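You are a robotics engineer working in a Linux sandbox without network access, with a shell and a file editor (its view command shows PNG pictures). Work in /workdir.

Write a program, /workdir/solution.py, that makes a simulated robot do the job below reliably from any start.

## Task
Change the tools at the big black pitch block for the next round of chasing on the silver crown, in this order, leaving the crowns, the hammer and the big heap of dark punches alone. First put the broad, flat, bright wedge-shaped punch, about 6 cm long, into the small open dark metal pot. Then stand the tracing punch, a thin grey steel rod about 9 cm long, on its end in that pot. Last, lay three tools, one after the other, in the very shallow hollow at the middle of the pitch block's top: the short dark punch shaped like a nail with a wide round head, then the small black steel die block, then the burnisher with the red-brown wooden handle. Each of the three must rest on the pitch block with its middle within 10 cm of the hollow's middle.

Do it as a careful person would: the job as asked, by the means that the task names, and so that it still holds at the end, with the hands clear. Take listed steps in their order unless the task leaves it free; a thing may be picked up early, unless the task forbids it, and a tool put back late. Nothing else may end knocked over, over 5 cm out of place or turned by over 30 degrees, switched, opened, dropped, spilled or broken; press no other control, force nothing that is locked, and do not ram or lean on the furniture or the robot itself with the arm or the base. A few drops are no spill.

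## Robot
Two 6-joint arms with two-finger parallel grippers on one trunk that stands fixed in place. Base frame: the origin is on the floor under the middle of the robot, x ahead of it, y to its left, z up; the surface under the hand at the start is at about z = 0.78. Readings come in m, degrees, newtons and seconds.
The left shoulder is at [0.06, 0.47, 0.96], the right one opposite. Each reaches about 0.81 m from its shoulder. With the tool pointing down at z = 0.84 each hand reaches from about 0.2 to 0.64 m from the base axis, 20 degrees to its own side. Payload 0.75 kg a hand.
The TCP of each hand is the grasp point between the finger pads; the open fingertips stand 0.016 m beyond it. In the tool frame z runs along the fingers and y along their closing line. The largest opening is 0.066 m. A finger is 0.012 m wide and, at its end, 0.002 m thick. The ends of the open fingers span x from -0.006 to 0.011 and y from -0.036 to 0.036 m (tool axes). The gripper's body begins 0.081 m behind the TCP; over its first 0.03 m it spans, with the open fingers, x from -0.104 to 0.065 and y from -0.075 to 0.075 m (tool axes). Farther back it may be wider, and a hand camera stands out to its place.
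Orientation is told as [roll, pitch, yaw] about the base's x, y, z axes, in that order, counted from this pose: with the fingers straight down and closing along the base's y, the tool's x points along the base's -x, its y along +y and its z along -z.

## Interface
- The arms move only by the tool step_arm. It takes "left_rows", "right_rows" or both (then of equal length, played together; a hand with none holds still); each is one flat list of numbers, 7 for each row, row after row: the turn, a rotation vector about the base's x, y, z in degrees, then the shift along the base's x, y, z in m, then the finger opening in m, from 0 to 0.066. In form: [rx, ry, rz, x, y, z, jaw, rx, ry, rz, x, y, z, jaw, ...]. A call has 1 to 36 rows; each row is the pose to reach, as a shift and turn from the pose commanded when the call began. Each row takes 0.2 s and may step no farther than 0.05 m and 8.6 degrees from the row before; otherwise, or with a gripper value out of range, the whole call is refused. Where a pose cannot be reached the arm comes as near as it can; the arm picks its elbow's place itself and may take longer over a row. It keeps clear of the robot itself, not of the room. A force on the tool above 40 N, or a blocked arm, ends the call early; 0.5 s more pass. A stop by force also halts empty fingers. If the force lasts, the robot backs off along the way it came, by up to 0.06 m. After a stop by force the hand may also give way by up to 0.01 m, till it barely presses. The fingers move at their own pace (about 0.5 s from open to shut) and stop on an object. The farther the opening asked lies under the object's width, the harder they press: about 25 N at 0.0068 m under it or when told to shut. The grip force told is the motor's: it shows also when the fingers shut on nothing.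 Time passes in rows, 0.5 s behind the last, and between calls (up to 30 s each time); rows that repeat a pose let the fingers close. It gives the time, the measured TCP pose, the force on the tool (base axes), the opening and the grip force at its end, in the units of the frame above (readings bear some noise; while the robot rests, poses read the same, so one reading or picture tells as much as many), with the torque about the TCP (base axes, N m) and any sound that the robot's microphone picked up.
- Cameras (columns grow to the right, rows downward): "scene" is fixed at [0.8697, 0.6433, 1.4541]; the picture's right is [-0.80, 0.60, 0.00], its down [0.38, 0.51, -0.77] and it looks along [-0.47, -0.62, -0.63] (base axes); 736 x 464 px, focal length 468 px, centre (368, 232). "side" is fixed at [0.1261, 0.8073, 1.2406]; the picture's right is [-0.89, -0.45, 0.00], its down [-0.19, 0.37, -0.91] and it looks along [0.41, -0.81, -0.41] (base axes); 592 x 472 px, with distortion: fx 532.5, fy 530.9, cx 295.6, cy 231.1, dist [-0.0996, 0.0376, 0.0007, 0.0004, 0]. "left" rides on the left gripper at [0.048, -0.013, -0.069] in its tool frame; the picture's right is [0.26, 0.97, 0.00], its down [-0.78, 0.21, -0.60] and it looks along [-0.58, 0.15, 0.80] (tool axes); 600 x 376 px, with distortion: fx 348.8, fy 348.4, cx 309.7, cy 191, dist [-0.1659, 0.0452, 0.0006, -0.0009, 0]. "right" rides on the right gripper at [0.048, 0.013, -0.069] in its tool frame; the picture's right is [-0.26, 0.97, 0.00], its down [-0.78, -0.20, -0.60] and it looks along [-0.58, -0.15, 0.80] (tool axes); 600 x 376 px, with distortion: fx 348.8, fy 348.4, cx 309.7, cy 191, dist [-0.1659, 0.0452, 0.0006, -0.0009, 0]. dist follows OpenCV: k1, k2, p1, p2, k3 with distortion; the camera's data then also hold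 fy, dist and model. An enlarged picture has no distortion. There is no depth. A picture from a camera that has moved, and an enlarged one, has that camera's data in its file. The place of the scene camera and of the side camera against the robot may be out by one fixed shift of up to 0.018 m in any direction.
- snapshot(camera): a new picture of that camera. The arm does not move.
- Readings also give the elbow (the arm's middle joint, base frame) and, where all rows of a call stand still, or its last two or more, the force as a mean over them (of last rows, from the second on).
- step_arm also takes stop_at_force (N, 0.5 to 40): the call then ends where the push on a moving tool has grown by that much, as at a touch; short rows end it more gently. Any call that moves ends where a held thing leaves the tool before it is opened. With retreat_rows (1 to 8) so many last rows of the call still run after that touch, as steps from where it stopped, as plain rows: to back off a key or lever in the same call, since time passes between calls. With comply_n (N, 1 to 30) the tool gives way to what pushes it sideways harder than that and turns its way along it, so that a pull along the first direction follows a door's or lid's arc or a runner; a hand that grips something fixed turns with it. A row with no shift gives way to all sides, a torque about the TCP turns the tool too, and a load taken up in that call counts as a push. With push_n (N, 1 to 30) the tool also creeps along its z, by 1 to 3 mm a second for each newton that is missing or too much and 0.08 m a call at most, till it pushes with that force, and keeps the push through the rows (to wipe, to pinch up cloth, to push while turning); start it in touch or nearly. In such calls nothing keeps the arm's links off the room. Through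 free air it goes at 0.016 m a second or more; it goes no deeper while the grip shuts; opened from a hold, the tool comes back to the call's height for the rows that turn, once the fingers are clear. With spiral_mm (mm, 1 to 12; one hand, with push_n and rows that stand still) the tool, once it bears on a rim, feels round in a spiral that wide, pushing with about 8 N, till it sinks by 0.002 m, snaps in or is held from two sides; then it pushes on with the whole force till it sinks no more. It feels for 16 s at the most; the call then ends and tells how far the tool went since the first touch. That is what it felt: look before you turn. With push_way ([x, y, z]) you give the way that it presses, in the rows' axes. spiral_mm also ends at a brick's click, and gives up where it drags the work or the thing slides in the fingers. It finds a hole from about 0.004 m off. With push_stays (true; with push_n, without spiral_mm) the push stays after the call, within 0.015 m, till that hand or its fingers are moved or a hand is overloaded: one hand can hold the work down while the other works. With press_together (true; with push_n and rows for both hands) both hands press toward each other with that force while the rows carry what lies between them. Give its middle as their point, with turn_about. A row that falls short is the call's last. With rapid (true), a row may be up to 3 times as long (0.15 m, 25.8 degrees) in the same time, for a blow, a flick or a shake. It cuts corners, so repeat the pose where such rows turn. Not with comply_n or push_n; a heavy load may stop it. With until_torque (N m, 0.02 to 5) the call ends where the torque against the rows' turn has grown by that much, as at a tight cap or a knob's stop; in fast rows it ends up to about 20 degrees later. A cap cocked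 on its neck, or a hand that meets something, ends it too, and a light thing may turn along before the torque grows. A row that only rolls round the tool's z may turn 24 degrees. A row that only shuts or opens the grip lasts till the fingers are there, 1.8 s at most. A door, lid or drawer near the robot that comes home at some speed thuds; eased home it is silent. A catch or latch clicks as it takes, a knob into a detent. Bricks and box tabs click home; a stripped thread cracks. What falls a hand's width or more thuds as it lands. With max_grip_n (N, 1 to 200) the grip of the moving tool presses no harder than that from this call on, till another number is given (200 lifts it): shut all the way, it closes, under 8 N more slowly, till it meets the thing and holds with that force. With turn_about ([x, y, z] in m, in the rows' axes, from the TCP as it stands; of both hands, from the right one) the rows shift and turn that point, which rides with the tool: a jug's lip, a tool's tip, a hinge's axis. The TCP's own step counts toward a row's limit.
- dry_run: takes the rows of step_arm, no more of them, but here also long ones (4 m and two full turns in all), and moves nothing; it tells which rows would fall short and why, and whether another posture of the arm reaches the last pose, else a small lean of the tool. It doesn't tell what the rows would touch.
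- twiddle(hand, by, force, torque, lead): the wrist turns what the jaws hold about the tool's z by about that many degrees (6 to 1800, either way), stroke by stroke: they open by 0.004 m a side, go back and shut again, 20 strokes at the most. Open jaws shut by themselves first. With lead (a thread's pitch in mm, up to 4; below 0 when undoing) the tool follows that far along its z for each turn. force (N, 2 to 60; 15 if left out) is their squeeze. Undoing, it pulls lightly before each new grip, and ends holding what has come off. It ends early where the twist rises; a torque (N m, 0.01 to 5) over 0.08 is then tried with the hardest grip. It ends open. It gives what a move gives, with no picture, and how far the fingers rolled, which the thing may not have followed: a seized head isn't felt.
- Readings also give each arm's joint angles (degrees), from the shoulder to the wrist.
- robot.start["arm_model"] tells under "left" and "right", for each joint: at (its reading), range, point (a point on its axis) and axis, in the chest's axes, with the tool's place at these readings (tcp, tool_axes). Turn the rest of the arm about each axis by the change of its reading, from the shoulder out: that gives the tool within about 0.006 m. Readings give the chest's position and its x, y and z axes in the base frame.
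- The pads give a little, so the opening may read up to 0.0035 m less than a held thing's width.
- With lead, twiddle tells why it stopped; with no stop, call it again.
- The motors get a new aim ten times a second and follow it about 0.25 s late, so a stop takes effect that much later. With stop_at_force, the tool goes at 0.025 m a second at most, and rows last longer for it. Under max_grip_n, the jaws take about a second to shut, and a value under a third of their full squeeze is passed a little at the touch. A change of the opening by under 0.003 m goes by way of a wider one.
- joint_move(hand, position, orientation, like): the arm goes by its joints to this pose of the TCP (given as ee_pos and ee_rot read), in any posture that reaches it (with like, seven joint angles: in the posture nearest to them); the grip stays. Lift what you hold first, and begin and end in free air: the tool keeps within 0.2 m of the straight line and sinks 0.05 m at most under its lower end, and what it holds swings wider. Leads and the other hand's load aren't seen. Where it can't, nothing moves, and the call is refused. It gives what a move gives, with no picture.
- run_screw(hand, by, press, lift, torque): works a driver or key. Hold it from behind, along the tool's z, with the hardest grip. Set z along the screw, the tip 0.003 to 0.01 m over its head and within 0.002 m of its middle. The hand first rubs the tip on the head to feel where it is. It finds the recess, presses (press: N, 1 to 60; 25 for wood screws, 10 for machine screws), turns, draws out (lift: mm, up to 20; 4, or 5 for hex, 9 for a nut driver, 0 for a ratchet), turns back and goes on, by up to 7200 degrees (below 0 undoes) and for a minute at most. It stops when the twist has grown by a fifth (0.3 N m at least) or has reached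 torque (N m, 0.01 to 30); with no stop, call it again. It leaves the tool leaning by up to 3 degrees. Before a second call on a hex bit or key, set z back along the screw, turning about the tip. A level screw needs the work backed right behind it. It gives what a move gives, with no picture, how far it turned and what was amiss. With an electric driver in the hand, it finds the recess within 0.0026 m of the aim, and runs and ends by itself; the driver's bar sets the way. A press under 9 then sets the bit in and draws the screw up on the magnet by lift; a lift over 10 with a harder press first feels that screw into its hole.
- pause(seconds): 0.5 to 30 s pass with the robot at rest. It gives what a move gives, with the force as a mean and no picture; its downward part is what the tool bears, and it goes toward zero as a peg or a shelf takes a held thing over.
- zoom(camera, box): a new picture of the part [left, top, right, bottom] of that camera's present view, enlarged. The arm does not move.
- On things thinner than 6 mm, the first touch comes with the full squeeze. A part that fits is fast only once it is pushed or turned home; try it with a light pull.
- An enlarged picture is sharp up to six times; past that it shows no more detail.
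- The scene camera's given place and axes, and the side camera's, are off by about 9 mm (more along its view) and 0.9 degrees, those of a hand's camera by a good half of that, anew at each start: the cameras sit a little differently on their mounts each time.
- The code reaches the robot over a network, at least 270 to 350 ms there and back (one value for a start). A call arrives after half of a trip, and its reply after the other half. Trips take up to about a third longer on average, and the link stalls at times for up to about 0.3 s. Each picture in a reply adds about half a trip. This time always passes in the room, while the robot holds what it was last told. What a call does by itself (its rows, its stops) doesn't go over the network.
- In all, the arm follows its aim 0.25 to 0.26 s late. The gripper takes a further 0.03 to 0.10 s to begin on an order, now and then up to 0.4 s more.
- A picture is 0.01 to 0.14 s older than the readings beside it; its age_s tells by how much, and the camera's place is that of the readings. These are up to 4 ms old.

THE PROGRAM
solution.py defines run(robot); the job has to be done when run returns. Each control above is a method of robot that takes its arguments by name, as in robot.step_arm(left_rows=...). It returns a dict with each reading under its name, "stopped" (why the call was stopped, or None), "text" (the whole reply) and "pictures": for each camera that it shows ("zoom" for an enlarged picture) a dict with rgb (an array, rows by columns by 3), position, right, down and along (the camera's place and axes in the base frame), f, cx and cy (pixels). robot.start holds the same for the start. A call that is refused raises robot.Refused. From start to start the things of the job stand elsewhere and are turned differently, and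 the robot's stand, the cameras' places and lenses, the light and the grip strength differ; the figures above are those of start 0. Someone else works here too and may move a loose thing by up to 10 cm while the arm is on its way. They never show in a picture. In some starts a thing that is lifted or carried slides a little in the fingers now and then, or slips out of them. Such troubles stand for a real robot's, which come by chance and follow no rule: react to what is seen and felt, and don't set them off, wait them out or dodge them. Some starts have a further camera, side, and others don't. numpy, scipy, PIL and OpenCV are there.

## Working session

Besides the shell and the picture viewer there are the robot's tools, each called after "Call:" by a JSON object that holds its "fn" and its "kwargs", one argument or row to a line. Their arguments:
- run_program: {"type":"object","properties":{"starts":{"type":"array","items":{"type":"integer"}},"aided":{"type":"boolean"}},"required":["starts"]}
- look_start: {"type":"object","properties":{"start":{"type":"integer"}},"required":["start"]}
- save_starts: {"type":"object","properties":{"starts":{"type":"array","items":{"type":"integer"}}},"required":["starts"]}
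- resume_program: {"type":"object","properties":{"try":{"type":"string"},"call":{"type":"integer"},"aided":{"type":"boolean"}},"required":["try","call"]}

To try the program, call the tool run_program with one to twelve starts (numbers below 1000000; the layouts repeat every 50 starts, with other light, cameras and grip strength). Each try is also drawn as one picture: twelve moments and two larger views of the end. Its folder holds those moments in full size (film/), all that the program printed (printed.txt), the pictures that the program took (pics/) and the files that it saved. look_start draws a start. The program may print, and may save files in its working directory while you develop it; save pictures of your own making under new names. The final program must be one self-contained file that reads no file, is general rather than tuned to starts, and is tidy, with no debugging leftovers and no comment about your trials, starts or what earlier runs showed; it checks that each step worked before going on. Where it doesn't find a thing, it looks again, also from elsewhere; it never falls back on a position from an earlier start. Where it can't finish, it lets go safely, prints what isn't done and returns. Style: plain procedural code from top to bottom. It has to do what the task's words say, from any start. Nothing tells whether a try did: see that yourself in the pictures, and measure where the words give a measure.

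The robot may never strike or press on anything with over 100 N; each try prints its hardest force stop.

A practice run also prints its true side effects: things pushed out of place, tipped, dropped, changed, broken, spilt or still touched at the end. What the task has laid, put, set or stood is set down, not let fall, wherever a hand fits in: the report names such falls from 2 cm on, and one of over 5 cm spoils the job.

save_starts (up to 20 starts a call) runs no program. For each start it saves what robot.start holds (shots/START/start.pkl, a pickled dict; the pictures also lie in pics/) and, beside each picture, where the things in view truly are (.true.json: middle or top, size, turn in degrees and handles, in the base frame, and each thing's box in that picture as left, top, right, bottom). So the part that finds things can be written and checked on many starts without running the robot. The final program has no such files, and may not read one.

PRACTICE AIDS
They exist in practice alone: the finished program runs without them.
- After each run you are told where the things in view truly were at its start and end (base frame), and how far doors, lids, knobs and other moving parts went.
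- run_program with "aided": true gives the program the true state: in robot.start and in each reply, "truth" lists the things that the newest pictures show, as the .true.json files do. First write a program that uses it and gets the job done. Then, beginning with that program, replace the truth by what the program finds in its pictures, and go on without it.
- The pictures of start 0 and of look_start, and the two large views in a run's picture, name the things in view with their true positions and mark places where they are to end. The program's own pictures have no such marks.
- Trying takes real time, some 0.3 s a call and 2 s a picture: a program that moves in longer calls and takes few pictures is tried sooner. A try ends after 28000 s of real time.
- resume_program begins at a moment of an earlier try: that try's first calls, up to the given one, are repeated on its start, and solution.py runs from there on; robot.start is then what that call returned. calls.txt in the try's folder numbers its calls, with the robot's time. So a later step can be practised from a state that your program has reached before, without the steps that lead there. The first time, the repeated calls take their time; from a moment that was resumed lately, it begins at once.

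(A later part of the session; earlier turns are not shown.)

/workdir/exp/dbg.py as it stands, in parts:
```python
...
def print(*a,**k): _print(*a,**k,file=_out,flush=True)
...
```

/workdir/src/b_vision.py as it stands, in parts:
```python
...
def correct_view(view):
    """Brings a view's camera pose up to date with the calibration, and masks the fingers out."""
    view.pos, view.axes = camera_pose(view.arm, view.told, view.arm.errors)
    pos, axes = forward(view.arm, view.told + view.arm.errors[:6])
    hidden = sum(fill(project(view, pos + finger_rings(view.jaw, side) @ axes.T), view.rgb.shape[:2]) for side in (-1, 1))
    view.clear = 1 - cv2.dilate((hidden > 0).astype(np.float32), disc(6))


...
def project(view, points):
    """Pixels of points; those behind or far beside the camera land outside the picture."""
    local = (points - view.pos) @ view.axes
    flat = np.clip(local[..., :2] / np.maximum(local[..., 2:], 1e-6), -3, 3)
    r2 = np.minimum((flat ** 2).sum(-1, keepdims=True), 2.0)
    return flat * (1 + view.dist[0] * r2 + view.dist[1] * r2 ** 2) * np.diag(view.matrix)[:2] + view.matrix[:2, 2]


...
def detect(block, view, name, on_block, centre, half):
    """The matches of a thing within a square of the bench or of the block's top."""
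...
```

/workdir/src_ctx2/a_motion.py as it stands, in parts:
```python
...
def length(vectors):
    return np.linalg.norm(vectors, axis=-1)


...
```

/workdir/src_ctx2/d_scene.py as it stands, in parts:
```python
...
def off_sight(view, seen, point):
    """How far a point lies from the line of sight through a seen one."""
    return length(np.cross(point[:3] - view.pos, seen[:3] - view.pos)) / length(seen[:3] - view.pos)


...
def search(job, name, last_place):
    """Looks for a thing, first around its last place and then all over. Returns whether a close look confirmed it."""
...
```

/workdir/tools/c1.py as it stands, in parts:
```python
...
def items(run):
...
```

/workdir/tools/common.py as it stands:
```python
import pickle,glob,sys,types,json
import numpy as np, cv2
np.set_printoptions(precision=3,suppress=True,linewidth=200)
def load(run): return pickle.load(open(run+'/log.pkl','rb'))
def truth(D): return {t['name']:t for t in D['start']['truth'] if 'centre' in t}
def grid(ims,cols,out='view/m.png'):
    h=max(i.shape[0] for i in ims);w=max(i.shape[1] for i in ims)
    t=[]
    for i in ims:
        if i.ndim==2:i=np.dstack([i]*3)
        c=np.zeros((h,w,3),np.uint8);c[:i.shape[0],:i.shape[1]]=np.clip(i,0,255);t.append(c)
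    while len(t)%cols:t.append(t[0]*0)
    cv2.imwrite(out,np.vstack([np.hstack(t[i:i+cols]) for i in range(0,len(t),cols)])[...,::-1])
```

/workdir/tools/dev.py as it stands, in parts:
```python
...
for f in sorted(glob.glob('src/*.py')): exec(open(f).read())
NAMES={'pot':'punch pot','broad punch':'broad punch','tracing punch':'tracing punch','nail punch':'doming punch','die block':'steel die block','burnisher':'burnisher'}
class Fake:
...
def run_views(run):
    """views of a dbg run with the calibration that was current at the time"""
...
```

```bash
cd /workdir && python tools/fd.py runs/018_start6[2-9] 2>&1 | cut -c1-220 | head -190
```

```text
62  56 pick r519 z869 miss  0.9 | 3.0/6 2.5/6 2.5/6 3.7/4 1.0/8 -0.1/9 0.1/13 -0.1/1
62  70 put  r634 z843 miss  3.9 | 1.7/4 2.3/5 1.8/5 2.6/5 0.2/7 0.2/7 0.2/8 -0.8/0
62  89 pick r576 z869 miss  1.3 | 2.2/6 2.7/5 1.9/6 3.0/5 2.3/6 0.1/8 -0.1/10 0.1/11 -0.1/-0
62 105 put  r595 z859 miss  4.0 | 2.4/4 1.2/5 3.8/4 1.9/6 0.2/7 0.3/9 0.2/10 -0.4/-2
62 123 pick r397 z796 miss  0.9 | 2.5/6 2.5/7 2.2/7 2.8/6 2.5/6 1.4/8 0.1/12 -0.3/-0
62 140 put  r609 z860 miss  6.2 | 3.2/4 2.2/6 2.1/4 2.5/5 3.1/4 4.8/4 0.3/5 1.6/6 3.1/5 2.7/11 -0.0/8 -0.1/14 -6.1/-1
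62 157 pick r304 z797 miss  1.9 | 3.0/6 2.6/5 2.1/6 2.6/5 2.1/8 0.3/14 -0.3/2
62 175 put  r635 z863 miss  1.7 | 2.3/4 2.7/5 3.0/5 2.3/5 2.3/7 2.0/5 3.2/5 3.4/4 1.1/4 2.0/5 1.9/8 -0.1/9 0.1/8 -1.8/-3
62 195 pick r419 z796 miss -2.5 | 2.5/6 2.7/5 1.8/6 2.8/5 2.8/6 2.2/6 1.3/9 0.1/15 0.1/-1
62 213 put  r628 z859 miss  3.5 | 2.6/4 2.5/5 2.4/6 1.5/6 2.3/6 3.6/6 1.1/6 2.1/8 2.2/6 1.3/6 -0.0/9 0.3/12 0.2/0
63  56 pick r590 z868 miss  2.0 | 3.4/5 2.2/6 1.9/6 2.7/6 0.1/10 -0.1/9 0.1/12 -0.0/0
63  70 put  r632 z841 miss  1.4 | 3.7/3 1.4/5 2.0/4 3.0/4 0.9/6 0.2/8 0.2/9 -0.0/-1
63  87 pick r646 z867 miss  2.6 | 3.8/5 1.4/4 1.9/5 2.0/6 -0.0/8 0.1/9 -0.0/-2
63 101 put  r596 z858 miss  2.8 | 2.3/6 2.8/6 1.9/5 2.6/3 1.7/7 0.1/8 0.1/10 -0.1/-1
63 118 pick r408 z796 miss  2.3 | 3.5/5 1.5/5 2.7/5 2.2/5 0.9/9 0.1/14 -0.1/1
63 140 put  r646 z861 miss -1.3 | 4.7/3 2.1/7 1.5/6 2.2/6 2.4/6 2.6/7 2.4/5 2.1/5 3.0/5 2.3/6 2.6/5 3.5/4 1.5/8 0.2/9 -0.0/11 -0.0/9 -0.9/0
63 156 pick r367 z798 miss  2.5 | 2.4/4 1.6/5 2.6/5 2.7/6 0.1/11 -0.0/2
63 175 put  r698 z863 miss -1.9 | 4.8/4 1.0/6 2.7/6 2.4/6 1.9/5 2.8/6 2.4/6 5.5/4 0.3/5 2.7/4 1.6/5 0.1/7 0.2/10 -0.1/8 -0.0/1
63 193 pick r461 z796 miss  1.9 | 3.1/5 2.8/5 2.4/6 2.9/5 1.0/11 0.1/15 -0.9/2
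63 205 put  r600 z861 miss 11.7 | 4.0/3 1.0/5 3.1/3 2.1/6 3.3/8 0.6/8 1.0/12 -0.2/-3
64  57 pick r549 z870 miss  1.0 | 2.0/6 2.9/6 4.0/5 1.0/5 2.0/9 0.2/10 -0.0/10 0.3/12 -0.3/-1
64  70 put  r587 z841 miss  4.2 | 2.4/5 2.8/5 3.0/5 1.0/7 0.3/8 0.1/7 -0.3/-2
64  88 pick r600 z869 miss  1.7 | 3.3/6 2.3/5 2.1/4 2.2/6 1.4/6 0.2/8 -0.0/9 -0.1/-1
64 102 put  r552 z858 miss  4.5 | 2.5/6 3.4/5 2.2/5 2.5/5 0.5/8 0.2/9 0.2/11 -0.9/-0
64 119 pick r470 z796 miss  1.7 | 1.9/6 2.5/6 2.4/4 2.4/4 0.4/8 0.1/12 -0.3/1
64 136 put  r615 z864 miss -1.9 | 2.1/6 1.4/5 4.8/5 0.4/6 4.7/1 3.5/2 0.9/4 1.6/6 4.1/5 2.2/4 1.7/8 0.6/12 -0.4/3
64 153 pick r358 z798 miss  2.1 | 1.5/6 3.7/7 3.4/4 1.1/8 0.2/11 0.5/15 -0.3/5
64 170 put  r671 z863 miss  1.4 | 2.8/6 2.2/6 1.9/6 5.2/5 4.3/3 0.2/4 1.2/4 2.6/6 1.8/5 2.3/5 -0.1/9 -0.0/9 -0.4/2
64 189 pick r478 z798 miss  1.8 | 2.5/5 2.4/6 1.9/6 4.2/6 2.2/6 1.2/10 -0.0/12 -1.1/1
64 198 put  r645 z862 miss 23.7 | 1.6/-1 0.6/-1 -0.2/-0 -0.2/-1 -1.6/-4
65  56 pick r526 z868 miss  1.2 | 3.6/5 2.2/5 3.2/5 2.5/5 0.6/6 -0.0/9 0.1/12 -0.0/-3
65  70 put  r675 z842 miss  3.3 | 1.2/4 2.3/5 3.7/4 0.9/5 0.3/5 0.1/7 0.4/8 -0.4/-1
65  88 pick r569 z867 miss  2.5 | 1.6/6 3.2/5 2.6/6 3.7/6 0.2/7 0.2/8 -0.2/10 -0.0/-0
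65 103 put  r633 z858 miss  2.1 | 2.3/5 1.8/6 3.7/5 1.3/5 1.5/4 1.4/7 0.1/8 0.1/8 -0.5/-0
65 122 pick r484 z798 miss  1.4 | 3.5/3 2.4/4 2.8/4 2.2/5 1.4/5 3.2/6 0.8/8 0.1/13 -0.0/1
65 140 put  r628 z862 miss  0.6 | 1.8/6 3.5/5 2.7/7 5.3/3 1.0/5 3.1/6 0.4/6 2.0/6 2.4/6 2.6/6 1.9/8 -0.0/10 0.3/13 -0.2/4
65 157 pick r286 z798 miss  2.0 | 3.7/6 2.7/6 2.8/6 2.3/5 1.0/9 0.1/14 -0.3/2
65 174 put  r638 z863 miss -0.4 | 3.5/3 1.2/6 2.2/6 3.1/6 2.9/7 1.8/6 4.4/3 2.4/4 2.4/4 1.4/5 1.5/6 0.4/12 -0.2/1
65 193 pick r454 z798 miss  0.8 | 3.4/6 1.5/5 3.6/5 3.2/6 1.0/7 0.1/9 0.1/15 -0.0/4
65 205 put  r673 z861 miss 12.5 | 3.1/3 1.6/3 1.9/4 1.3/6 2.3/8 0.7/6 -0.1/7 0.5/-3
66  55 pick r592 z871 miss  1.5 | 1.9/5 2.4/6 2.8/6 3.1/5 0.9/8 0.1/12 -0.5/-2
66  69 put  r579 z842 miss  3.3 | 2.7/5 2.6/5 2.3/6 1.5/6 0.4/8 0.2/8 0.2/10 -0.1/0
66  87 pick r649 z871 miss  2.5 | 3.1/5 3.6/4 2.8/5 1.3/6 0.1/7 0.1/9 -0.0/9 -0.2/-1
66 101 put  r544 z857 miss  3.4 | 2.0/5 2.4/5 4.3/5 0.4/6 0.1/8 0.4/10 0.2/12 -0.2/1
66 117 pick r504 z797 miss  3.0 | 3.0/4 1.6/5 3.8/5 0.1/10 0.1/13 -0.0/4
66 135 put  r655 z866 miss -1.1 | 3.3/4 1.7/6 1.3/6 3.4/6 4.4/6 1.1/4 5.2/2 1.1/4 1.0/6 4.5/4 0.3/7 0.1/10 0.3/13 -0.2/-1
66 151 pick r360 z797 miss  3.1 | 2.3/6 2.6/7 2.1/6 2.4/7 0.1/14 -0.0/4
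66 164 put  r702 z863 miss 12.5 | 0.5/-0 -0.6/-1 2.9/-0 1.4/0 0.9/-1 1.8/0 1.1/-1 0.5/1 5.3/0
66 184 pick r503 z797 miss -1.5 | 3.1/6 2.6/6 2.8/6 2.4/5 2.9/4 1.2/8 0.1/11 -0.0/14 -0.1/1
66 198 put  r603 z860 miss 16.9 | 1.0/5 3.4/5 2.6/4 1.4/6 2.5/6 0.8/8 0.3/8 1.4/9 0.4/15 -1.9/0
67  57 pick r592 z869 miss -0.8 | 2.6/3 0.6/5 2.1/6 2.4/4 2.4/6 1.1/7 0.1/8 -0.1/11 0.1/-2
67  71 put  r462 z841 miss  2.5 | 1.5/4 3.1/6 3.1/4 1.7/4 0.1/8 0.3/9 0.1/12 -0.2/-0
67  89 pick r649 z869 miss  0.2 | 2.7/5 1.8/5 2.9/6 4.1/10 -0.2/9 -0.0/9 0.3/10 0.1/1
67 104 put  r460 z859 miss  4.9 | 2.7/5 1.7/6 2.5/7 0.3/8 -0.0/9 0.1/12 -0.0/-1
67 121 pick r409 z798 miss  0.1 | 2.6/5 1.9/6 3.4/4 1.5/5 2.6/7 -0.0/12 0.1/2
67 140 put  r660 z862 miss -2.6 | 3.8/5 2.1/5 1.9/5 6.4/1 1.2/6 2.0/6 2.1/5 1.6/5 2.1/6 3.5/5 1.3/7 0.2/7 1.2/8 -0.0/9 0.1/2
67 156 pick r346 z797 miss  1.1 | 2.6/6 1.8/6 3.9/4 2.8/5 0.2/14 0.1/4
67 174 put  r699 z861 miss -1.9 | 3.5/3 3.2/3 0.9/4 3.0/4 0.7/4 2.2/6 2.8/6 6.8/1 2.1/3 0.5/4 0.8/7 0.1/10 -0.0/10 -0.0/2
67 194 pick r585 z798 miss  6.4 | 1.8/5 3.9/5 1.6/5 2.2/6 1.9/8 -0.0/8 0.1/10 -0.0/14 -6.8/1
67 211 put  r605 z867 miss 16.7 | 1.4/1 2.0/-2 1.5/-0 0.4/1 0.8/2 -0.2/0 -1.3/-4
68  56 pick r598 z868 miss  2.0 | 2.7/6 2.9/6 2.5/5 1.8/5 0.7/6 -0.0/8 0.2/12 -0.2/-3
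68  72 put  r730 z842 miss -0.4 | 2.6/6 5.1/4 1.7/5 2.5/4 0.8/5 0.6/6 -0.0/8 0.1/-1
68  90 pick r641 z867 miss  1.7 | 2.1/5 2.6/6 2.4/5 2.6/6 0.1/6 -0.0/7 0.1/9 -0.0/-2
68 103 put  r690 z859 miss  3.8 | 3.0/5 2.6/4 1.8/5 1.9/5 0.1/7 -0.2/8 -0.0/-2
68 121 pick r510 z798 miss  1.0 | 3.0/5 2.5/6 2.3/5 3.1/6 0.5/8 -0.0/11 0.1/17 -0.0/2
68 139 put  r669 z862 miss -1.8 | 2.3/6 2.9/5 4.5/2 1.0/5 2.1/6 4.1/3 1.2/5 1.8/6 3.3/5 2.4/5 1.1/8 -0.2/8 0.5/12 -0.1/2
68 155 pick r418 z797 miss  1.7 | 2.2/5 2.5/5 3.4/5 1.5/5 0.2/12 -0.1/2
68 174 put  r696 z862 miss -2.6 | 2.4/5 2.3/6 2.9/5 2.8/5 3.7/4 2.7/6 1.2/4 1.8/5 5.3/4 0.1/4 2.3/5 0.2/6 0.4/9 -0.1/8 -0.0/-3
68 193 pick r525 z799 miss -0.1 | 1.9/5 2.5/4 2.0/5 3.3/4 0.5/6 -0.0/9 0.1/13 -0.0/1
68 202 put  r655 z862 miss 30.1 | -1.5/-4 -1.0/-2 -0.5/-3 -0.1/-2
69  56 pick r554 z870 miss  2.2 | 3.7/5 1.7/5 2.4/5 2.5/6 0.3/8 0.1/9 -0.0/11 -0.2/1
69  70 put  r505 z841 miss  1.6 | 2.1/6 3.4/5 1.8/5 3.8/6 1.7/4 1.0/7 0.3/11 -0.7/-1
69  88 pick r604 z869 miss  3.0 | 2.6/5 2.5/4 3.8/5 1.8/5 0.2/7 0.1/7 -0.3/10 -0.2/-3
69 102 put  r466 z858 miss  2.4 | 3.1/6 3.3/4 2.2/7 3.5/5 0.5/7 0.2/8 0.4/10 -0.3/-2
69 119 pick r408 z798 miss  2.0 | 2.8/6 2.3/6 2.7/6 1.7/5 2.2/10 0.2/16 -0.2/1
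69 134 put  r633 z862 miss  9.1 | 2.9/1 1.7/0 1.8/-0 0.4/1 2.8/-0 -0.0/1 2.4/-0 1.9/0 2.4/0 -0.2/1 1.0/-2
```

```bash
cd /workdir && cat tools/common.py; cat runs/018_start69/calls.txt | sed -n 120,136p | cut -c1-250; python - <<'E'
import sys;sys.path.insert(0,'tools')
from dev import *
D=load('runs/018_start69')
R={l['n']:l['r'] for l in D['log'] if l['kind']=='step_arm'}
print(R[125].keys())
for n in range(121,135):
    r=R[n];print(n,np.round(r['left_joint angles'],2),np.round(r['left_ee_pos'],4),r['left_ft_force'],r['left_wrist_torque'])
print(R[125]['text'])
E
```

```text
import pickle,glob,sys,types,json
import numpy as np, cv2
np.set_printoptions(precision=3,suppress=True,linewidth=200)
def load(run): return pickle.load(open(run+'/log.pkl','rb'))
def truth(D): return {t['name']:t for t in D['start']['truth'] if 'centre' in t}
def grid(ims,cols,out='view/m.png'):
    h=max(i.shape[0] for i in ims);w=max(i.shape[1] for i in ims)
    t=[]
    for i in ims:
        if i.ndim==2:i=np.dstack([i]*3)
        c=np.zeros((h,w,3),np.uint8);c[:i.shape[0],:i.shape[1]]=np.clip(i,0,255);t.append(c)
    while len(t)%cols:t.append(t[0]*0)
    cv2.imwrite(out,np.vstack([np.hstack(t[i:i+cols]) for i in range(0,len(t),cols)])[...,::-1])
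120 243.7 s step_arm
121 245.7 s step_arm
122 250.0 s step_arm
123 251.6 s step_arm
124 252.6 s step_arm
125 253.7 s step_arm
126 254.7 s step_arm
127 255.7 s step_arm
128 256.7 s step_arm
129 257.8 s step_arm
130 258.8 s step_arm
131 259.8 s step_arm
132 260.8 s step_arm
133 261.9 s step_arm
134 262.9 s step_arm
135 264.7 s step_arm
136 266.9 s step_arm
dict_keys(['stopped', 'text', 'clock', 'left_ee_pos', 'left_ee_rot', 'left_ft_force', 'left_wrist_torque', 'left_grip_width', 'left_finger_force', 'left_joint angles', 'left_elbow', 'right_ee_pos', 'right_ee_rot', 'right_ft_force', 'right_wrist_torque', 'right_grip_width', 'right_finger_force', 'right_joint angles', 'right_elbow', "left joints allow a turn about the tool's z of", 'chest position', 'chest axes', 'truth'])
121 [ 11.5  13.9   0.  119.7   2.6  27.7  -3.4] [0.462 0.384 0.841] [-2.0, -0.4, -8.2] [-0.03, -0.27, 0.03]
122 [37.8 51.9  0.  38.3 -1.  71.1  7.6] [0.565 0.082 0.908] [-23.0, 19.9, -4.0] [-0.27, -0.21, -0.01]
123 [37.9 52.1  0.  41.9 -1.3 66.9  7.8] [0.566 0.082 0.888] [27.0, -19.6, 1.3] [0.15, 0.29, -0.03]
124 [38.  52.   0.  42.5 -1.3 66.3  7.9] [0.565 0.081 0.885] [26.1, -21.2, 0.9] [0.18, 0.33, -0.01]
125 [38.  52.   0.  42.9 -1.3 65.8  7.9] [0.566 0.081 0.883] [25.8, -20.2, 0.1] [0.17, 0.36, -0.02]
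126 [38.  52.   0.  43.3 -1.4 65.4  7.9] [0.565 0.081 0.882] [25.3, -19.1, -0.1] [0.17, 0.34, 0.01]
127 [38.  52.   0.  43.4 -1.4 65.1  7.9] [0.566 0.08  0.881] [22.4, -17.2, 0.6] [0.19, 0.35, 0.04]
128 [38.  52.   0.  44.  -1.4 64.7  7.9] [0.565 0.081 0.878] [19.3, -15.1, -0.2] [0.2, 0.32, -0.01]
129 [38.  51.9  0.  44.1 -1.4 64.3  7.9] [0.566 0.081 0.878] [21.8, -16.3, 0.7] [0.17, 0.35, 0.03]
130 [38.  51.9  0.  44.6 -1.4 63.8  7.9] [0.566 0.08  0.876] [20.9, -16.7, -0.1] [0.18, 0.3, 0.04]
131 [38.  51.9  0.  45.  -1.4 63.4  7.9] [0.566 0.081 0.874] [21.5, -15.7, 0.2] [0.2, 0.31, 0.02]
132 [38.  51.9  0.  45.5 -1.4 62.9  7.9] [0.565 0.081 0.872] [20.5, -16.2, 0.3] [0.24, 0.33, 0.01]
133 [38.  51.9  0.  45.5 -1.4 62.8  7.9] [0.566 0.081 0.872] [10.4, -7.6, 1.3] [0.2, 0.35, 0.0]
134 [38.  51.9  0.  45.7 -1.4 62.5  7.9] [0.566 0.081 0.871] [-0.2, 0.2, -1.7] [-0.07, -0.18, -0.01]
clock: 253.7
left_ee_pos: [0.5655, 0.0809, 0.8834]
left_ee_rot: [-1.4, -19.3, -30.1]
left_ft_force: [25.8, -20.2, 0.1]
left_wrist_torque: [0.17, 0.36, -0.02]
left_grip_width: 0.007
left_finger_force: 32.7
left_joint angles: [38.0, 52.0, 0.0, 42.9, -1.3, 65.8, 7.9]
left_elbow: [0.2742, 0.3026, 1.1011]
right_ee_pos: [0.3277, -0.4407, 1.0411]
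right_ee_rot: [0.1, -10.9, -0.4]
right_ft_force: [1.0, 0.0, -0.1]
right_wrist_torque: [-0.02, 0.01, 0.03]
right_grip_width: 0.066
right_finger_force: 0.2
right_joint angles: [7.3, -23.9, 0.0, 117.9, -1.4, 75.2, 7.8]
right_elbow: [-0.0062, -0.4809, 1.258]
left joints allow a turn about the tool's z of: [180.0, -160.0]
chest position: [-0.0002, -0.0001, 0.9601]
chest axes: [[1.0, 0.0, 0.0], [0.0, 1.0, 0.0], [0.0, 0.0, 1.0]]
```

```bash
cd /workdir && cat > tools/fd.py <<'E'
import sys,re;sys.path.insert(0,'tools')
from common import *
# every feel_down of some runs: z progress and shoulder torque per step, the last one being the easing off
for run in sys.argv[1:]:
    D=load(run);R={l['n']:l['r'] for l in D['log'] if l['kind']=='step_arm'}
    L=open(run+'/trace.txt').read().split('\n');prev=0
    for i,l in enumerate(L):
        m=re.match(r'# *(\d+) t',l)
        if not m: continue
        n=int(m[1])
        if 'feel_down' in l:
            aim=np.array(re.search(r'aim \[(.*?)\]',l)[1].split(),float);miss=np.array(re.search(r'miss \[(.*?)\]',l)[1].split(),float)
            n=max(k for k in R if k<=n)
            h=min(('left','right'),key=lambda h:np.linalg.norm(np.array(R[n][h+'_ee_pos'])*1000-aim))
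            ks=[k for k in range(prev+1,n+1) if k in R];ks=ks if 'held' in l else ks[1:]
            sh=np.array([.06,.47 if h=='left' else -.47,.96])
            def tq(r):
                p=np.array(r[h+'_ee_pos'])-sh;e=np.array(r[h+'_elbow'])-sh;ax=np.cross(e,[0,0,1]);ax/=np.linalg.norm(ax)
                return (np.cross(p,r[h+'_ft_force'])+r[h+'_wrist_torque'])@ax
            z=np.array([R[k][h+'_ee_pos'][2] for k in ks])*1000;f=[tq(R[k]) for k in ks]
            reach=np.hypot(aim[0]-60,abs(aim[1]-(470 if h=='left' else -470)))
            print(run[-2:],'%3d'%n,'put ' if 'held' in l else 'pick','r%.0f z%.0f'%(reach,aim[2]),np.round(miss,1),'|%.1f|'%f[0],' '.join('%.1f/%.1f'%(-a,b) for a,b in zip(np.diff(z),f[1:])))
        prev=n
E
python tools/fd.py runs/018_start6[2478] 2>&1 | cut -c1-220 | head -190
```

```text
62  56 pick r519 z869 [1.6 0.3 0.9] |2.8| 3.0/3.2 2.5/2.7 2.5/2.9 3.7/1.6 1.0/3.1 -0.1/4.1 0.1/6.0 -0.1/0.7
62  70 put  r634 z843 [1.9 0.4 3.9] |3.1| 1.7/2.9 2.3/3.1 1.8/3.1 2.6/3.3 0.2/4.3 0.2/4.4 0.2/5.0 -0.8/0.0
62  89 pick r576 z869 [ 1.8 -0.4  1.3] |2.7| 2.2/3.2 2.7/2.9 1.9/3.2 3.0/2.7 2.3/3.4 0.1/4.0 -0.1/5.6 0.1/5.7 -0.1/-0.2
62 105 put  r595 z859 [1.  0.1 4. ] |3.1| 2.4/2.5 1.2/3.0 3.8/2.1 1.9/3.0 0.2/3.6 0.3/4.5 0.2/4.5 -0.4/-1.2
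62 123 pick r397 z796 [1.4 0.8 0.9] |2.6| 2.5/2.5 2.5/2.8 2.2/2.7 2.8/2.4 2.5/2.5 1.4/2.6 0.1/3.4 -0.3/-0.6
62 140 put  r609 z860 [ 2.9 -1.9  6.2] |2.7| 3.2/2.8 2.2/3.8 2.1/2.6 2.5/3.2 3.1/1.5 4.8/3.1 0.3/2.5 1.6/3.5 3.1/2.5 2.7/8.2 -0.0/4.4 -0.1/9.4 -6.1/-2.4
62 157 pick r304 z797 [ 0.9 -0.1  1.9] |1.8| 3.0/1.4 2.6/0.9 2.1/1.2 2.6/1.1 2.1/1.9 0.3/3.5 -0.3/-0.2
62 175 put  r635 z863 [ 1.  -1.3  1.7] |3.3| 2.3/2.8 2.7/3.2 3.0/3.4 2.3/3.3 2.3/4.2 2.0/3.4 3.2/3.2 3.4/2.0 1.1/2.8 2.0/3.4 1.9/6.3 -0.1/5.9 0.1/4.9 -1.8/-3.4
62 195 pick r419 z796 [ 1.  -0.4 -2.5] |2.7| 2.5/2.6 2.7/2.7 1.8/3.0 2.8/2.6 2.8/2.8 2.2/2.7 1.3/3.7 0.1/5.2 0.1/-1.0
62 213 put  r628 z859 [2.9 1.4 3.5] |4.1| 2.6/2.6 2.5/3.3 2.4/4.1 1.5/4.0 2.3/3.8 3.6/3.9 1.1/4.0 2.1/5.3 2.2/3.8 1.3/2.6 -0.0/4.7 0.3/8.0 0.2/1.0
64  57 pick r549 z870 [ 3.1 -1.7  1. ] |3.5| 2.0/3.5 2.9/2.9 4.0/2.2 1.0/2.6 2.0/5.0 0.2/5.3 -0.0/4.6 0.3/6.2 -0.3/-0.6
64  70 put  r587 z841 [ 1.3 -0.8  4.2] |3.1| 2.4/3.2 2.8/3.2 3.0/2.9 1.0/3.4 0.3/3.5 0.1/3.8 -0.3/-1.1
64  88 pick r600 z869 [ 2.3 -1.1  1.7] |3.3| 3.3/3.5 2.3/3.4 2.1/2.5 2.2/3.8 1.4/3.5 0.2/4.9 -0.0/5.0 -0.1/-1.0
64 102 put  r552 z858 [2.4 1.6 4.5] |3.6| 2.5/3.0 3.4/2.6 2.2/2.8 2.5/2.9 0.5/4.4 0.2/4.6 0.2/4.8 -0.9/-1.1
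64 119 pick r470 z796 [0.1 0.1 1.7] |2.8| 1.9/3.1 2.5/3.1 2.4/1.1 2.4/1.3 0.4/3.0 0.1/4.2 -0.3/-0.9
64 136 put  r615 z864 [ 1.1 -1.1 -1.9] |3.6| 2.1/3.5 1.4/3.1 4.8/3.2 0.4/3.6 4.7/-0.4 3.5/-0.0 0.9/2.2 1.6/3.8 4.1/3.5 2.2/3.0 1.7/6.0 0.6/8.9 -0.4/4.5
64 153 pick r358 z798 [0.5 0.4 2.1] |2.2| 1.5/2.3 3.7/2.6 3.4/0.5 1.1/1.7 0.2/3.7 0.5/4.8 -0.3/0.8
64 170 put  r671 z863 [ 1.2 -0.8  1.4] |4.1| 2.8/3.8 2.2/3.6 1.9/4.1 5.2/3.5 4.3/2.3 0.2/1.7 1.2/3.0 2.6/4.3 1.8/3.4 2.3/2.1 -0.1/6.8 -0.0/6.4 -0.4/3.5
64 189 pick r478 z798 [3.5 0.1 1.8] |2.6| 2.5/2.5 2.4/2.8 1.9/3.0 4.2/2.6 2.2/3.2 1.2/3.5 -0.0/5.1 -1.1/-0.3
64 198 put  r645 z862 [ 0.2  2.5 23.7] |1.7| 1.6/1.8 0.6/1.5 -0.2/1.7 -0.2/0.8 -1.6/-3.8
67  57 pick r592 z869 [ 1.5 -0.5 -0.8] |0.4| 2.6/1.0 0.6/2.5 2.1/3.5 2.4/2.3 2.4/3.5 1.1/3.9 0.1/4.1 -0.1/5.7 0.1/-1.6
67  71 put  r462 z841 [ 1.7 -0.4  2.5] |2.2| 1.5/2.0 3.1/2.2 3.1/1.6 1.7/1.8 0.1/2.8 0.3/3.2 0.1/4.6 -0.2/-1.1
67  89 pick r649 z869 [ 1.  -1.7  0.2] |2.9| 2.7/3.0 1.8/3.2 2.9/3.5 4.1/6.0 -0.2/7.0 -0.0/6.0 0.3/7.2 0.1/1.4
67 104 put  r460 z859 [ 2.2 -0.9  4.9] |2.3| 2.7/2.0 1.7/2.2 2.5/3.0 0.3/3.6 -0.0/4.0 0.1/4.9 -0.0/-0.8
67 121 pick r409 z798 [ 0.6 -0.2  0.1] |2.1| 2.6/1.1 1.9/2.0 3.4/0.6 1.5/2.2 2.6/2.2 -0.0/3.6 0.1/-0.9
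67 140 put  r660 z862 [ 2.7 -1.6 -2.6] |3.6| 3.8/3.3 2.1/2.9 1.9/3.5 6.4/-1.0 1.2/4.0 2.0/3.8 2.1/3.0 1.6/2.7 2.1/3.7 3.5/3.6 1.3/4.0 0.2/4.7 1.2/5.8 -0.0/4.8 0.1/2.6
67 156 pick r346 z797 [-0.5 -1.1  1.1] |2.0| 2.6/1.7 1.8/1.7 3.9/0.8 2.8/1.6 0.2/4.2 0.1/0.7
67 174 put  r699 z861 [ 0.8 -1.3 -1.9] |3.0| 3.5/1.5 3.2/0.4 0.9/2.7 3.0/3.1 0.7/2.3 2.2/3.8 2.8/4.0 6.8/-1.7 2.1/2.4 0.5/1.7 0.8/6.2 0.1/8.5 -0.0/7.9 -0.0/2.9
67 194 pick r585 z798 [4.9 1.4 6.4] |3.5| 1.8/3.7 3.9/3.8 1.6/2.9 2.2/4.1 1.9/5.0 -0.0/2.5 0.1/3.8 -0.0/9.6 -6.8/-3.9
67 211 put  r605 z867 [ 1.4  1.1 16.7] |0.7| 1.4/2.8 2.0/0.1 1.5/2.0 0.4/2.6 0.8/3.5 -0.2/0.9 -1.3/-3.2
68  56 pick r598 z868 [ 2.4 -0.3  2. ] |3.5| 2.7/3.6 2.9/3.8 2.5/2.8 1.8/3.0 0.7/3.4 -0.0/4.8 0.2/6.8 -0.2/-3.1
68  72 put  r730 z842 [ 0.6 -0.6 -0.4] |3.2| 2.6/4.5 5.1/1.8 1.7/2.7 2.5/2.0 0.8/2.9 0.6/4.1 -0.0/3.6 0.1/1.9
68  90 pick r641 z867 [ 0.7 -0.8  1.7] |3.6| 2.1/3.1 2.6/3.8 2.4/3.0 2.6/3.2 0.1/2.4 -0.0/4.4 0.1/4.3 -0.0/-0.4
68 103 put  r690 z859 [1.  0.4 3.8] |3.2| 3.0/2.8 2.6/2.9 1.8/3.5 1.9/2.6 0.1/3.9 -0.2/4.4 -0.0/-0.4
68 121 pick r510 z798 [0.8 1.2 1. ] |2.2| 3.0/2.6 2.5/3.0 2.3/2.7 3.1/3.0 0.5/3.9 -0.0/4.1 0.1/6.4 -0.0/-0.3
68 139 put  r669 z862 [ 2.  -1.6 -1.8] |3.9| 2.3/4.0 2.9/3.5 4.5/0.3 1.0/2.9 2.1/4.3 4.1/1.0 1.2/2.9 1.8/3.8 3.3/3.5 2.4/3.4 1.1/6.6 -0.2/5.4 0.5/8.9 -0.1/2.9
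68 155 pick r418 z797 [-0.8 -0.3  1.7] |1.6| 2.2/1.7 2.5/1.4 3.4/1.0 1.5/1.9 0.2/4.4 -0.1/-0.3
68 174 put  r696 z862 [ 3.  -0.4 -2.6] |3.7| 2.4/3.6 2.3/3.9 2.9/3.4 2.8/3.7 3.7/3.3 2.7/4.1 1.2/2.6 1.8/3.5 5.3/1.4 0.1/3.3 2.3/4.5 0.2/4.4 0.4/6.5 -0.1/5.0 -0.0/-2.9
68 193 pick r525 z799 [ 0.8  0.1 -0.1] |3.2| 1.9/2.6 2.5/3.0 2.0/3.1 3.3/1.4 0.5/2.4 -0.0/2.8 0.1/6.9 -0.0/-1.8
68 202 put  r655 z862 [ 0.5  1.  30.1] |-4.3| -1.5/-2.7 -1.0/-1.6 -0.5/-3.2 -0.1/-0.5
```

```bash
cd /workdir && cat > tools/potviews.py <<'E'
import sys,re;sys.path.insert(0,'tools')
from dev import *
ims=[]
for run in sys.argv[1:]:
    V,block,D=run_views(run)
    ns=[int(m) for m in re.findall(r'# *(\d+) t *\d+ put_in_pot',open('runs/'+run+'/trace.txt').read())]
    for n in ns:
        n=max(k for k in V if k<=n);v=V[n];c=np.r_[v.truth['punch pot']['centre'][:2],.835]
        p=project(v,c).astype(int);im=cv2.warpAffine(v.rgb,np.array([[1.2,0,130-1.2*p[0]],[0,1.2,130-1.2*p[1]]]),(260,260))
        im=255*(np.clip(im,0,255)/255)**.7
        t=v.truth.get('tracing punch',{})
        cv2.putText(im,'%s %d'%(run[-2:],n),(3,14),0,.45,(255,0,0),1);ims.append(im)
grid(ims,5)
E
python tools/potviews.py 018_start6{0,1,2,3,4,5,6,7,8,9}; for r in 004_start2 013_start2 014_start2 015_start2 016_start2 017_start2; do python - <<E
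import sys;sys.path.insert(0,'tools')
from common import *
try:
    D=load('runs/$r');o=None
    for l in D['log']:
        for t in (l.get('truth') or (l.get('r') or {}).get('truth') or []):
            if t['name']=='punch pot' and 'centre' in t:
                c=np.array(t['centre'])
                if o is None or np.linalg.norm(c-o)>.01: print('$r',l.get('n',l.get('tag')),c,t['yaw']);o=c
except Exception as e: print('$r',e)
E
done
```

```text
013_start2 1 [0.752 0.311 0.807] 152.0
014_start2 1 [0.752 0.311 0.807] 152.0
015_start2 1 [0.752 0.311 0.807] 152.0
015_start2 111 [0.759 0.302 0.807] 149.0
016_start2 1 [0.752 0.311 0.807] 152.0
017_start2 1 [0.752 0.311 0.807] 152.0
017_start2 113 [0.752 0.291 0.807] 165.0
```

View /workdir/view/m.png

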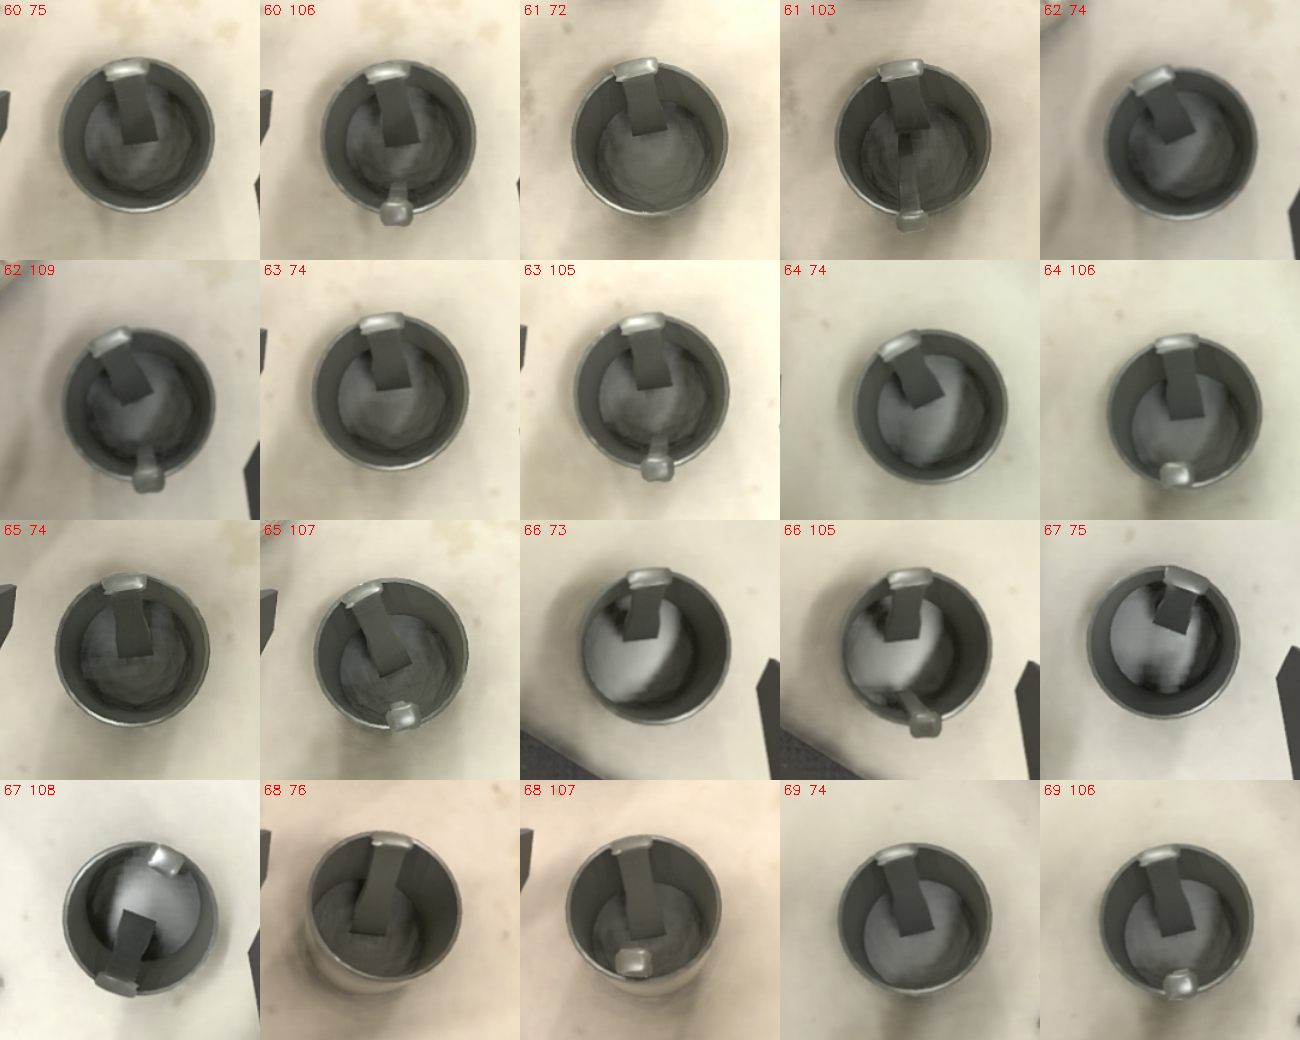

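```bash
cd /workdir && cat > tools/rim.py <<'E'
import sys,re;sys.path.insert(0,'tools')
from dev import *
allr=[]
for run in sys.argv[1:]:
    V,block,D=run_views(run);last=V[max(k for k in V if V[k].arm.name=='left')].arm;out=[]
    for n,v in V.items():
        if v.arm.name!='left' or 'punch pot' not in v.truth: continue
        v.arm.errors,v.arm.camera_pos=last.errors,last.camera_pos;correct_view(v)
        c=np.r_[v.truth['punch pot']['centre'][:2],.835];p=project(v,c)
        if not(30<p[0]<570 and 0<p[1]<350) or length(c-v.pos)>.45: continue
        ms=[m for m in detect(None,v,'pot',False,c,.02) if off_sight(v,m.pose,c)<.015]
        if not ms: out.append('%d:none'%n);continue
        m=ms[0];d=length(c-v.pos);e=length(m.pose[:3]-v.pos)-d
        out.append('%d:%.0f%+.1f(%.2f,%.2f)%s'%(n,d*1000,e*1000,m.score,m.alone,'H' if v.arm.held else ''));allr.append((d,e,m.alone))
    print(run[-2:],' '.join(out))
a=np.array(allr);a=a[a[:,2]>.5]
for lo,hi in((0,.2),(.2,.3),(.3,.45)):
    s=a[(a[:,0]>lo)&(a[:,0]<=hi)];print(lo,hi,len(s),np.mean(s[:,1]/s[:,0]),np.std(s[:,1]/s[:,0]))
E
python tools/rim.py 018_start6{0,1,2,3,4,5,6,7,8,9}
```

```text
60 27:343-0.7(0.83,0.83) 29:none 34:318+1.5(0.78,0.62) 61:215+0.6(0.65,0.68)H 75:176+1.1(0.78,0.90) 93:254+1.1(0.73,0.74)H 106:176+1.0(0.75,0.82)
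61 27:349-2.6(0.82,0.93) 34:none 60:196-1.2(0.61,0.50)H 72:176-0.5(0.77,0.87) 91:239-2.3(0.68,0.86)H 103:177-0.4(0.78,0.87)
62 27:329+0.5(0.78,0.86) 29:365+0.3(0.74,0.79) 34:305-3.6(0.75,0.81) 60:216-3.0(0.62,0.62)H 74:180-0.0(0.79,0.90) 93:none 95:361-8.9(0.82,0.72)H 109:179-0.2(0.75,0.84)
63 27:316-1.6(0.75,0.70) 29:337-3.5(0.72,0.61) 34:313-1.1(0.75,0.68) 60:215-1.6(0.67,0.51)H 74:176+0.2(0.78,0.89) 91:254+0.0(0.71,0.81)H 105:177+0.2(0.76,0.82)
64 27:296-5.9(0.70,0.89) 29:309-0.9(0.69,0.42) 34:282-10.5(0.75,0.68) 61:204-4.2(0.62,0.64)H 74:178+0.0(0.75,0.89) 92:245-5.9(0.67,0.81)H 106:180-1.7(0.73,0.80)
65 27:351+3.4(0.83,0.91) 29:388+1.6(0.80,0.86) 34:none 60:213+0.9(0.65,0.51)H 74:177+0.5(0.81,0.73) 92:249+0.9(0.78,0.78)H 107:177+0.5(0.76,0.72) 111:318+4.9(0.80,0.60)
66 25:405+4.3(0.83,0.86) 27:297-1.2(0.69,0.79) 29:none 34:301-4.0(0.69,0.67) 36:310-9.9(0.73,0.00) 59:218+1.5(0.67,0.59)H 73:176+0.5(0.65,0.77) 91:255+2.6(0.70,0.76)H 105:177+0.4(0.64,0.71) 107:none 109:252+10.4(0.70,0.48) 143:none
67 25:312+0.3(0.80,0.68) 29:290+0.8(0.46,0.65) 31:293+1.2(0.60,0.79) 34:none 36:288-1.9(0.49,0.63) 61:210+0.7(0.67,0.56)H 75:177+1.9(0.75,0.83) 93:none 95:357+3.5(0.71,0.60)H 108:175+2.4(0.68,0.69) 110:none 112:none 148:none
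68 27:368+9.8(0.81,0.86) 29:none 34:none 60:none 62:358-1.6(0.70,0.63)H 76:174+1.8(0.72,0.90) 94:241+3.1(0.77,0.80)H 107:175+2.0(0.74,0.90)
69 25:340-2.8(0.82,0.83) 27:251+0.4(0.75,0.82) 29:281+0.4(0.65,0.64) 31:292+0.3(0.68,0.84) 34:none 36:273-0.1(0.79,0.64) 60:204-8.7(0.65,0.52)H 74:179-0.3(0.73,0.90) 92:243-1.2(0.71,0.77)H 106:178-0.2(0.72,0.82) 108:none 110:222-0.6(0.80,0.66)
0 0.2 20 0.0026374775653348354 0.005536701033311789
0.2 0.3 27 -0.00502591142965789 0.01333674599617741
0.3 0.45 20 -0.000310900744712766 0.01120744999966453
```

```bash
cd /workdir && sed -n 1,45p runs/018_start61/trace.txt | cut -c1-230
```

```text
# 42 t   88 survey -> None 
      burnisher [ 494.1 -397.7  787.5  176.5] sc 0.90 0.88 0.86 | true [ 495. -398.  788.] y177 t3 #42
      pot [750.8 407.4 835.   20.6] sc 0.81 | true [750. 406. 807.] y85 t0 #42
      nail punch [516.9 316.1 785.4  70.1] sc 0.81 0.80 0.77 | true [519. 316. 785.] y68 t12 #42
      die block [416.2 322.2 787.4 106.3] sc 0.87 0.86 0.65 | true [416. 325. 788.] y-87 t0 #42
      broad punch [478.3  78.9 852.9 -88.9] sc 0.83 0.74 0.73 | true [480.  80. 854.] y-90 t2 #42
      tracing punch [439.4 -40.4 853.4 -90. ] sc 0.87 0.80 0.66 | true [440. -40. 854.] y-90 t2 #42
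      block [553.9  22.    0.    0.1] specks 17 errors [ 1.   0.2 -0.2 -2.6  1.4  6.   0.2  0.1  0.1  0.1  0.   0.2] [ 1.1 -0.   0.1 -2.5 -0.8  1.9  0.   0.4  0.1  0.3 -0.   0.2] (cpu 54.2)
# 42 t   88 plan_pick -> obj broad punch left cost 1.2 tilt 30 head -89 y.z 0.00 x.z -0.50 (cpu 0.1)
# 44 t  120 see -> True broad punch [478.5  78.5 853.3 -90.1] sc 0.74 0.73 0.90 | true [480.  80. 854.] y-90 t2 #44 (cpu 0.7)
# 44 t  120 plan_pick -> obj broad punch left cost 1.2 tilt 30 head -90 y.z 0.00 x.z -0.50 (cpu 0.1)
# 46 t  125  see -> True broad punch [478.   78.8 854.1 -89.4] sc 0.73 0.90 0.91 | true [480.  80. 854.] y-90 t2 #46 (cpu 0.4)
# 56 t  137  feel_down -> True aim [477.8 104.  868.2] miss [ 2.4 -1.   1.3] tilt 30 head -90 y.z 0.00 x.z -0.50 (cpu 0.0)
   INHAND broad punch #58 [-12.4   0.1  24.9] believed [-13.1   0.   25.6] w 15.4 
# 58 t  141 grasp -> True broad punch w 15.4 held [478.9  80.  892.8] y-90 t1 | true [479.  81. 893.] y-93 t2 #58 (cpu 0.5)
   INHAND broad punch #59 [-13.5  -0.9  31.8] believed [-13.1   0.   25.6] w 15.2 SLID
# 59 t  149  carry -> True aim [684.2 431.4 944. ] miss [ 0.   0.7 -1.5] w 15.2 held [693.7 428.6 915.5] y160 t78 | true [698. 428. 911.] y163 t82 #59 (cpu 0.0)
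# 60 t  149  see -> True pot [748.5 407.1 835.   95.2] sc 0.81 0.61 | true [750. 406. 807.] y85 t0 #60 (cpu 0.5)
# 61 t  153  carry -> True aim [751.6 406.  906.5] miss [-1.7  0.2 -2.9] w 15.4 held [759.2 402.7 876.5] y161 t78 | true [763. 401. 870.] y163 t82 #61 (cpu 0.0)
# 68 t  161  feel_down -> True aim [751.6 406.  841.5] miss [ 1.2 -0.7  6.7] tilt 48 head -20 y.z -0.00 x.z 0.74 held [762.6 401.7 821.4] y159 t79 | true [766. 400. 815.] y161 t82 #68 (cpu 0.0)
   INHAND broad punch #69 [-13.4   0.   35.8] believed [-13.1   0.   25.6] w 26.4 SLID
# 70 t  165  let_go -> None  (cpu 0.0)
# 72 t  167 put_in_pot -> True  (cpu 0.7)
# 72 t  167 plan_pick -> obj tracing punch left cost 0.8 tilt 42 head -90 y.z 0.00 x.z -0.67 (cpu 0.1)
# 74 t  172 see -> True tracing punch [437.1 -36.2 854.9 -89.7] sc 0.80 0.66 0.78 | true [440. -40. 854.] y-90 t2 #74 (cpu 0.8)
# 74 t  172 plan_pick -> obj tracing punch left cost 0.7 tilt 42 head -90 y.z 0.00 x.z -0.67 (cpu 0.1)
# 76 t  179  see -> True tracing punch [437.1 -38.2 853.8 -89.7] sc 0.66 0.78 0.89 | true [440. -40. 854.] y-90 t2 #76 (cpu 0.8)
# 87 t  194  feel_down -> True aim [436.9  -1.5 867.2] miss [2.4 0.1 0.7] tilt 42 head -90 y.z 0.00 x.z -0.67 (cpu 0.0)
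   INHAND tracing punch #89 [-18.4   0.8  37.7] believed [-17.7   0.   35.2] w 9.3 
# 89 t  198 grasp -> True tracing punch w 9.3 held [439.2 -35.8 891.3] y-90 t1 | true [440. -38. 890.] y-92 t5 #89 (cpu 0.9)
   INHAND tracing punch #90 [-21.9  -3.   45.1] believed [-17.7   0.   35.2] w 9.3 SLID
# 90 t  205  carry -> True aim [644.1 465.9 956.6] miss [0.4 2.1 0.5] w 9.3 held [659.1 459.9 921.5] y-27 t86 | true [665. 460. 912.] y-14 t98 #90 (cpu 0.0)
# 91 t  205  see -> True pot [748.5 405.6 835.4  76.1] sc 0.81 0.61 0.69 | true [750. 406. 807.] y85 t0 #91 (cpu 0.6)
# 92 t  209  carry -> True aim [712.3 426.5 924.9] miss [ 0.1  1.5 -2.3] w 9.3 held [726.7 420.1 886.8] y-25 t86 | true [733. 420. 878.] y-13 t97 #92 (cpu 0.0)
# 99 t  217  feel_down -> True aim [712.3 426.5 859.9] miss [1.5 1.  7.9] tilt 52 head -30 y.z -0.00 x.z 0.78 held [728.7 419.3 832.3] y-25 t85 | true [735. 419. 824.] y-14 t98 #99 (cpu 0.0)
   INHAND tracing punch #100 [-21.1  -1.   56. ] believed [-17.7   0.   35.2] w 28.6 SLID
#101 t  221  let_go -> None  (cpu 0.0)
#103 t  223 put_in_pot -> True  (cpu 0.8)
#103 t  223 plan_pick -> obj nail punch left cost 0.7 tilt 24 head -110 y.z -0.00 x.z 0.41 (cpu 0.4)
#105 t  227 see -> True nail punch [517.3 317.7 785.2  71.7] sc 0.80 0.77 0.73 | true [519. 316. 785.] y68 t12 #105 (cpu 0.4)
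#105 t  227 plan_pick -> obj nail punch left cost 0.7 tilt 24 head -108 y.z -0.00 x.z 0.41 (cpu 0.4)
#107 t  230  see -> True nail punch [516.9 317.3 785.2  69.8] sc 0.77 0.73 0.78 | true [519. 316. 785.] y68 t12 #107 (cpu 0.7)
#116 t  242  feel_down -> True aim [519.6 325.3 795.6] miss [-0.4  0.3  0.9] tilt 24 head -108 y.z -0.00 x.z 0.41 (cpu 0.0)
   INHAND nail punch #118 [ 2.5 -2.6 13.5] believed [ 3.2  0.  13.8] w 6.9 
#118 t  246 grasp -> True nail punch w 6.9 held [515.3 319.1 821. ] y71 t-0 | true [518. 319. 821.] y71 t12 #118 (cpu 0.7)
```

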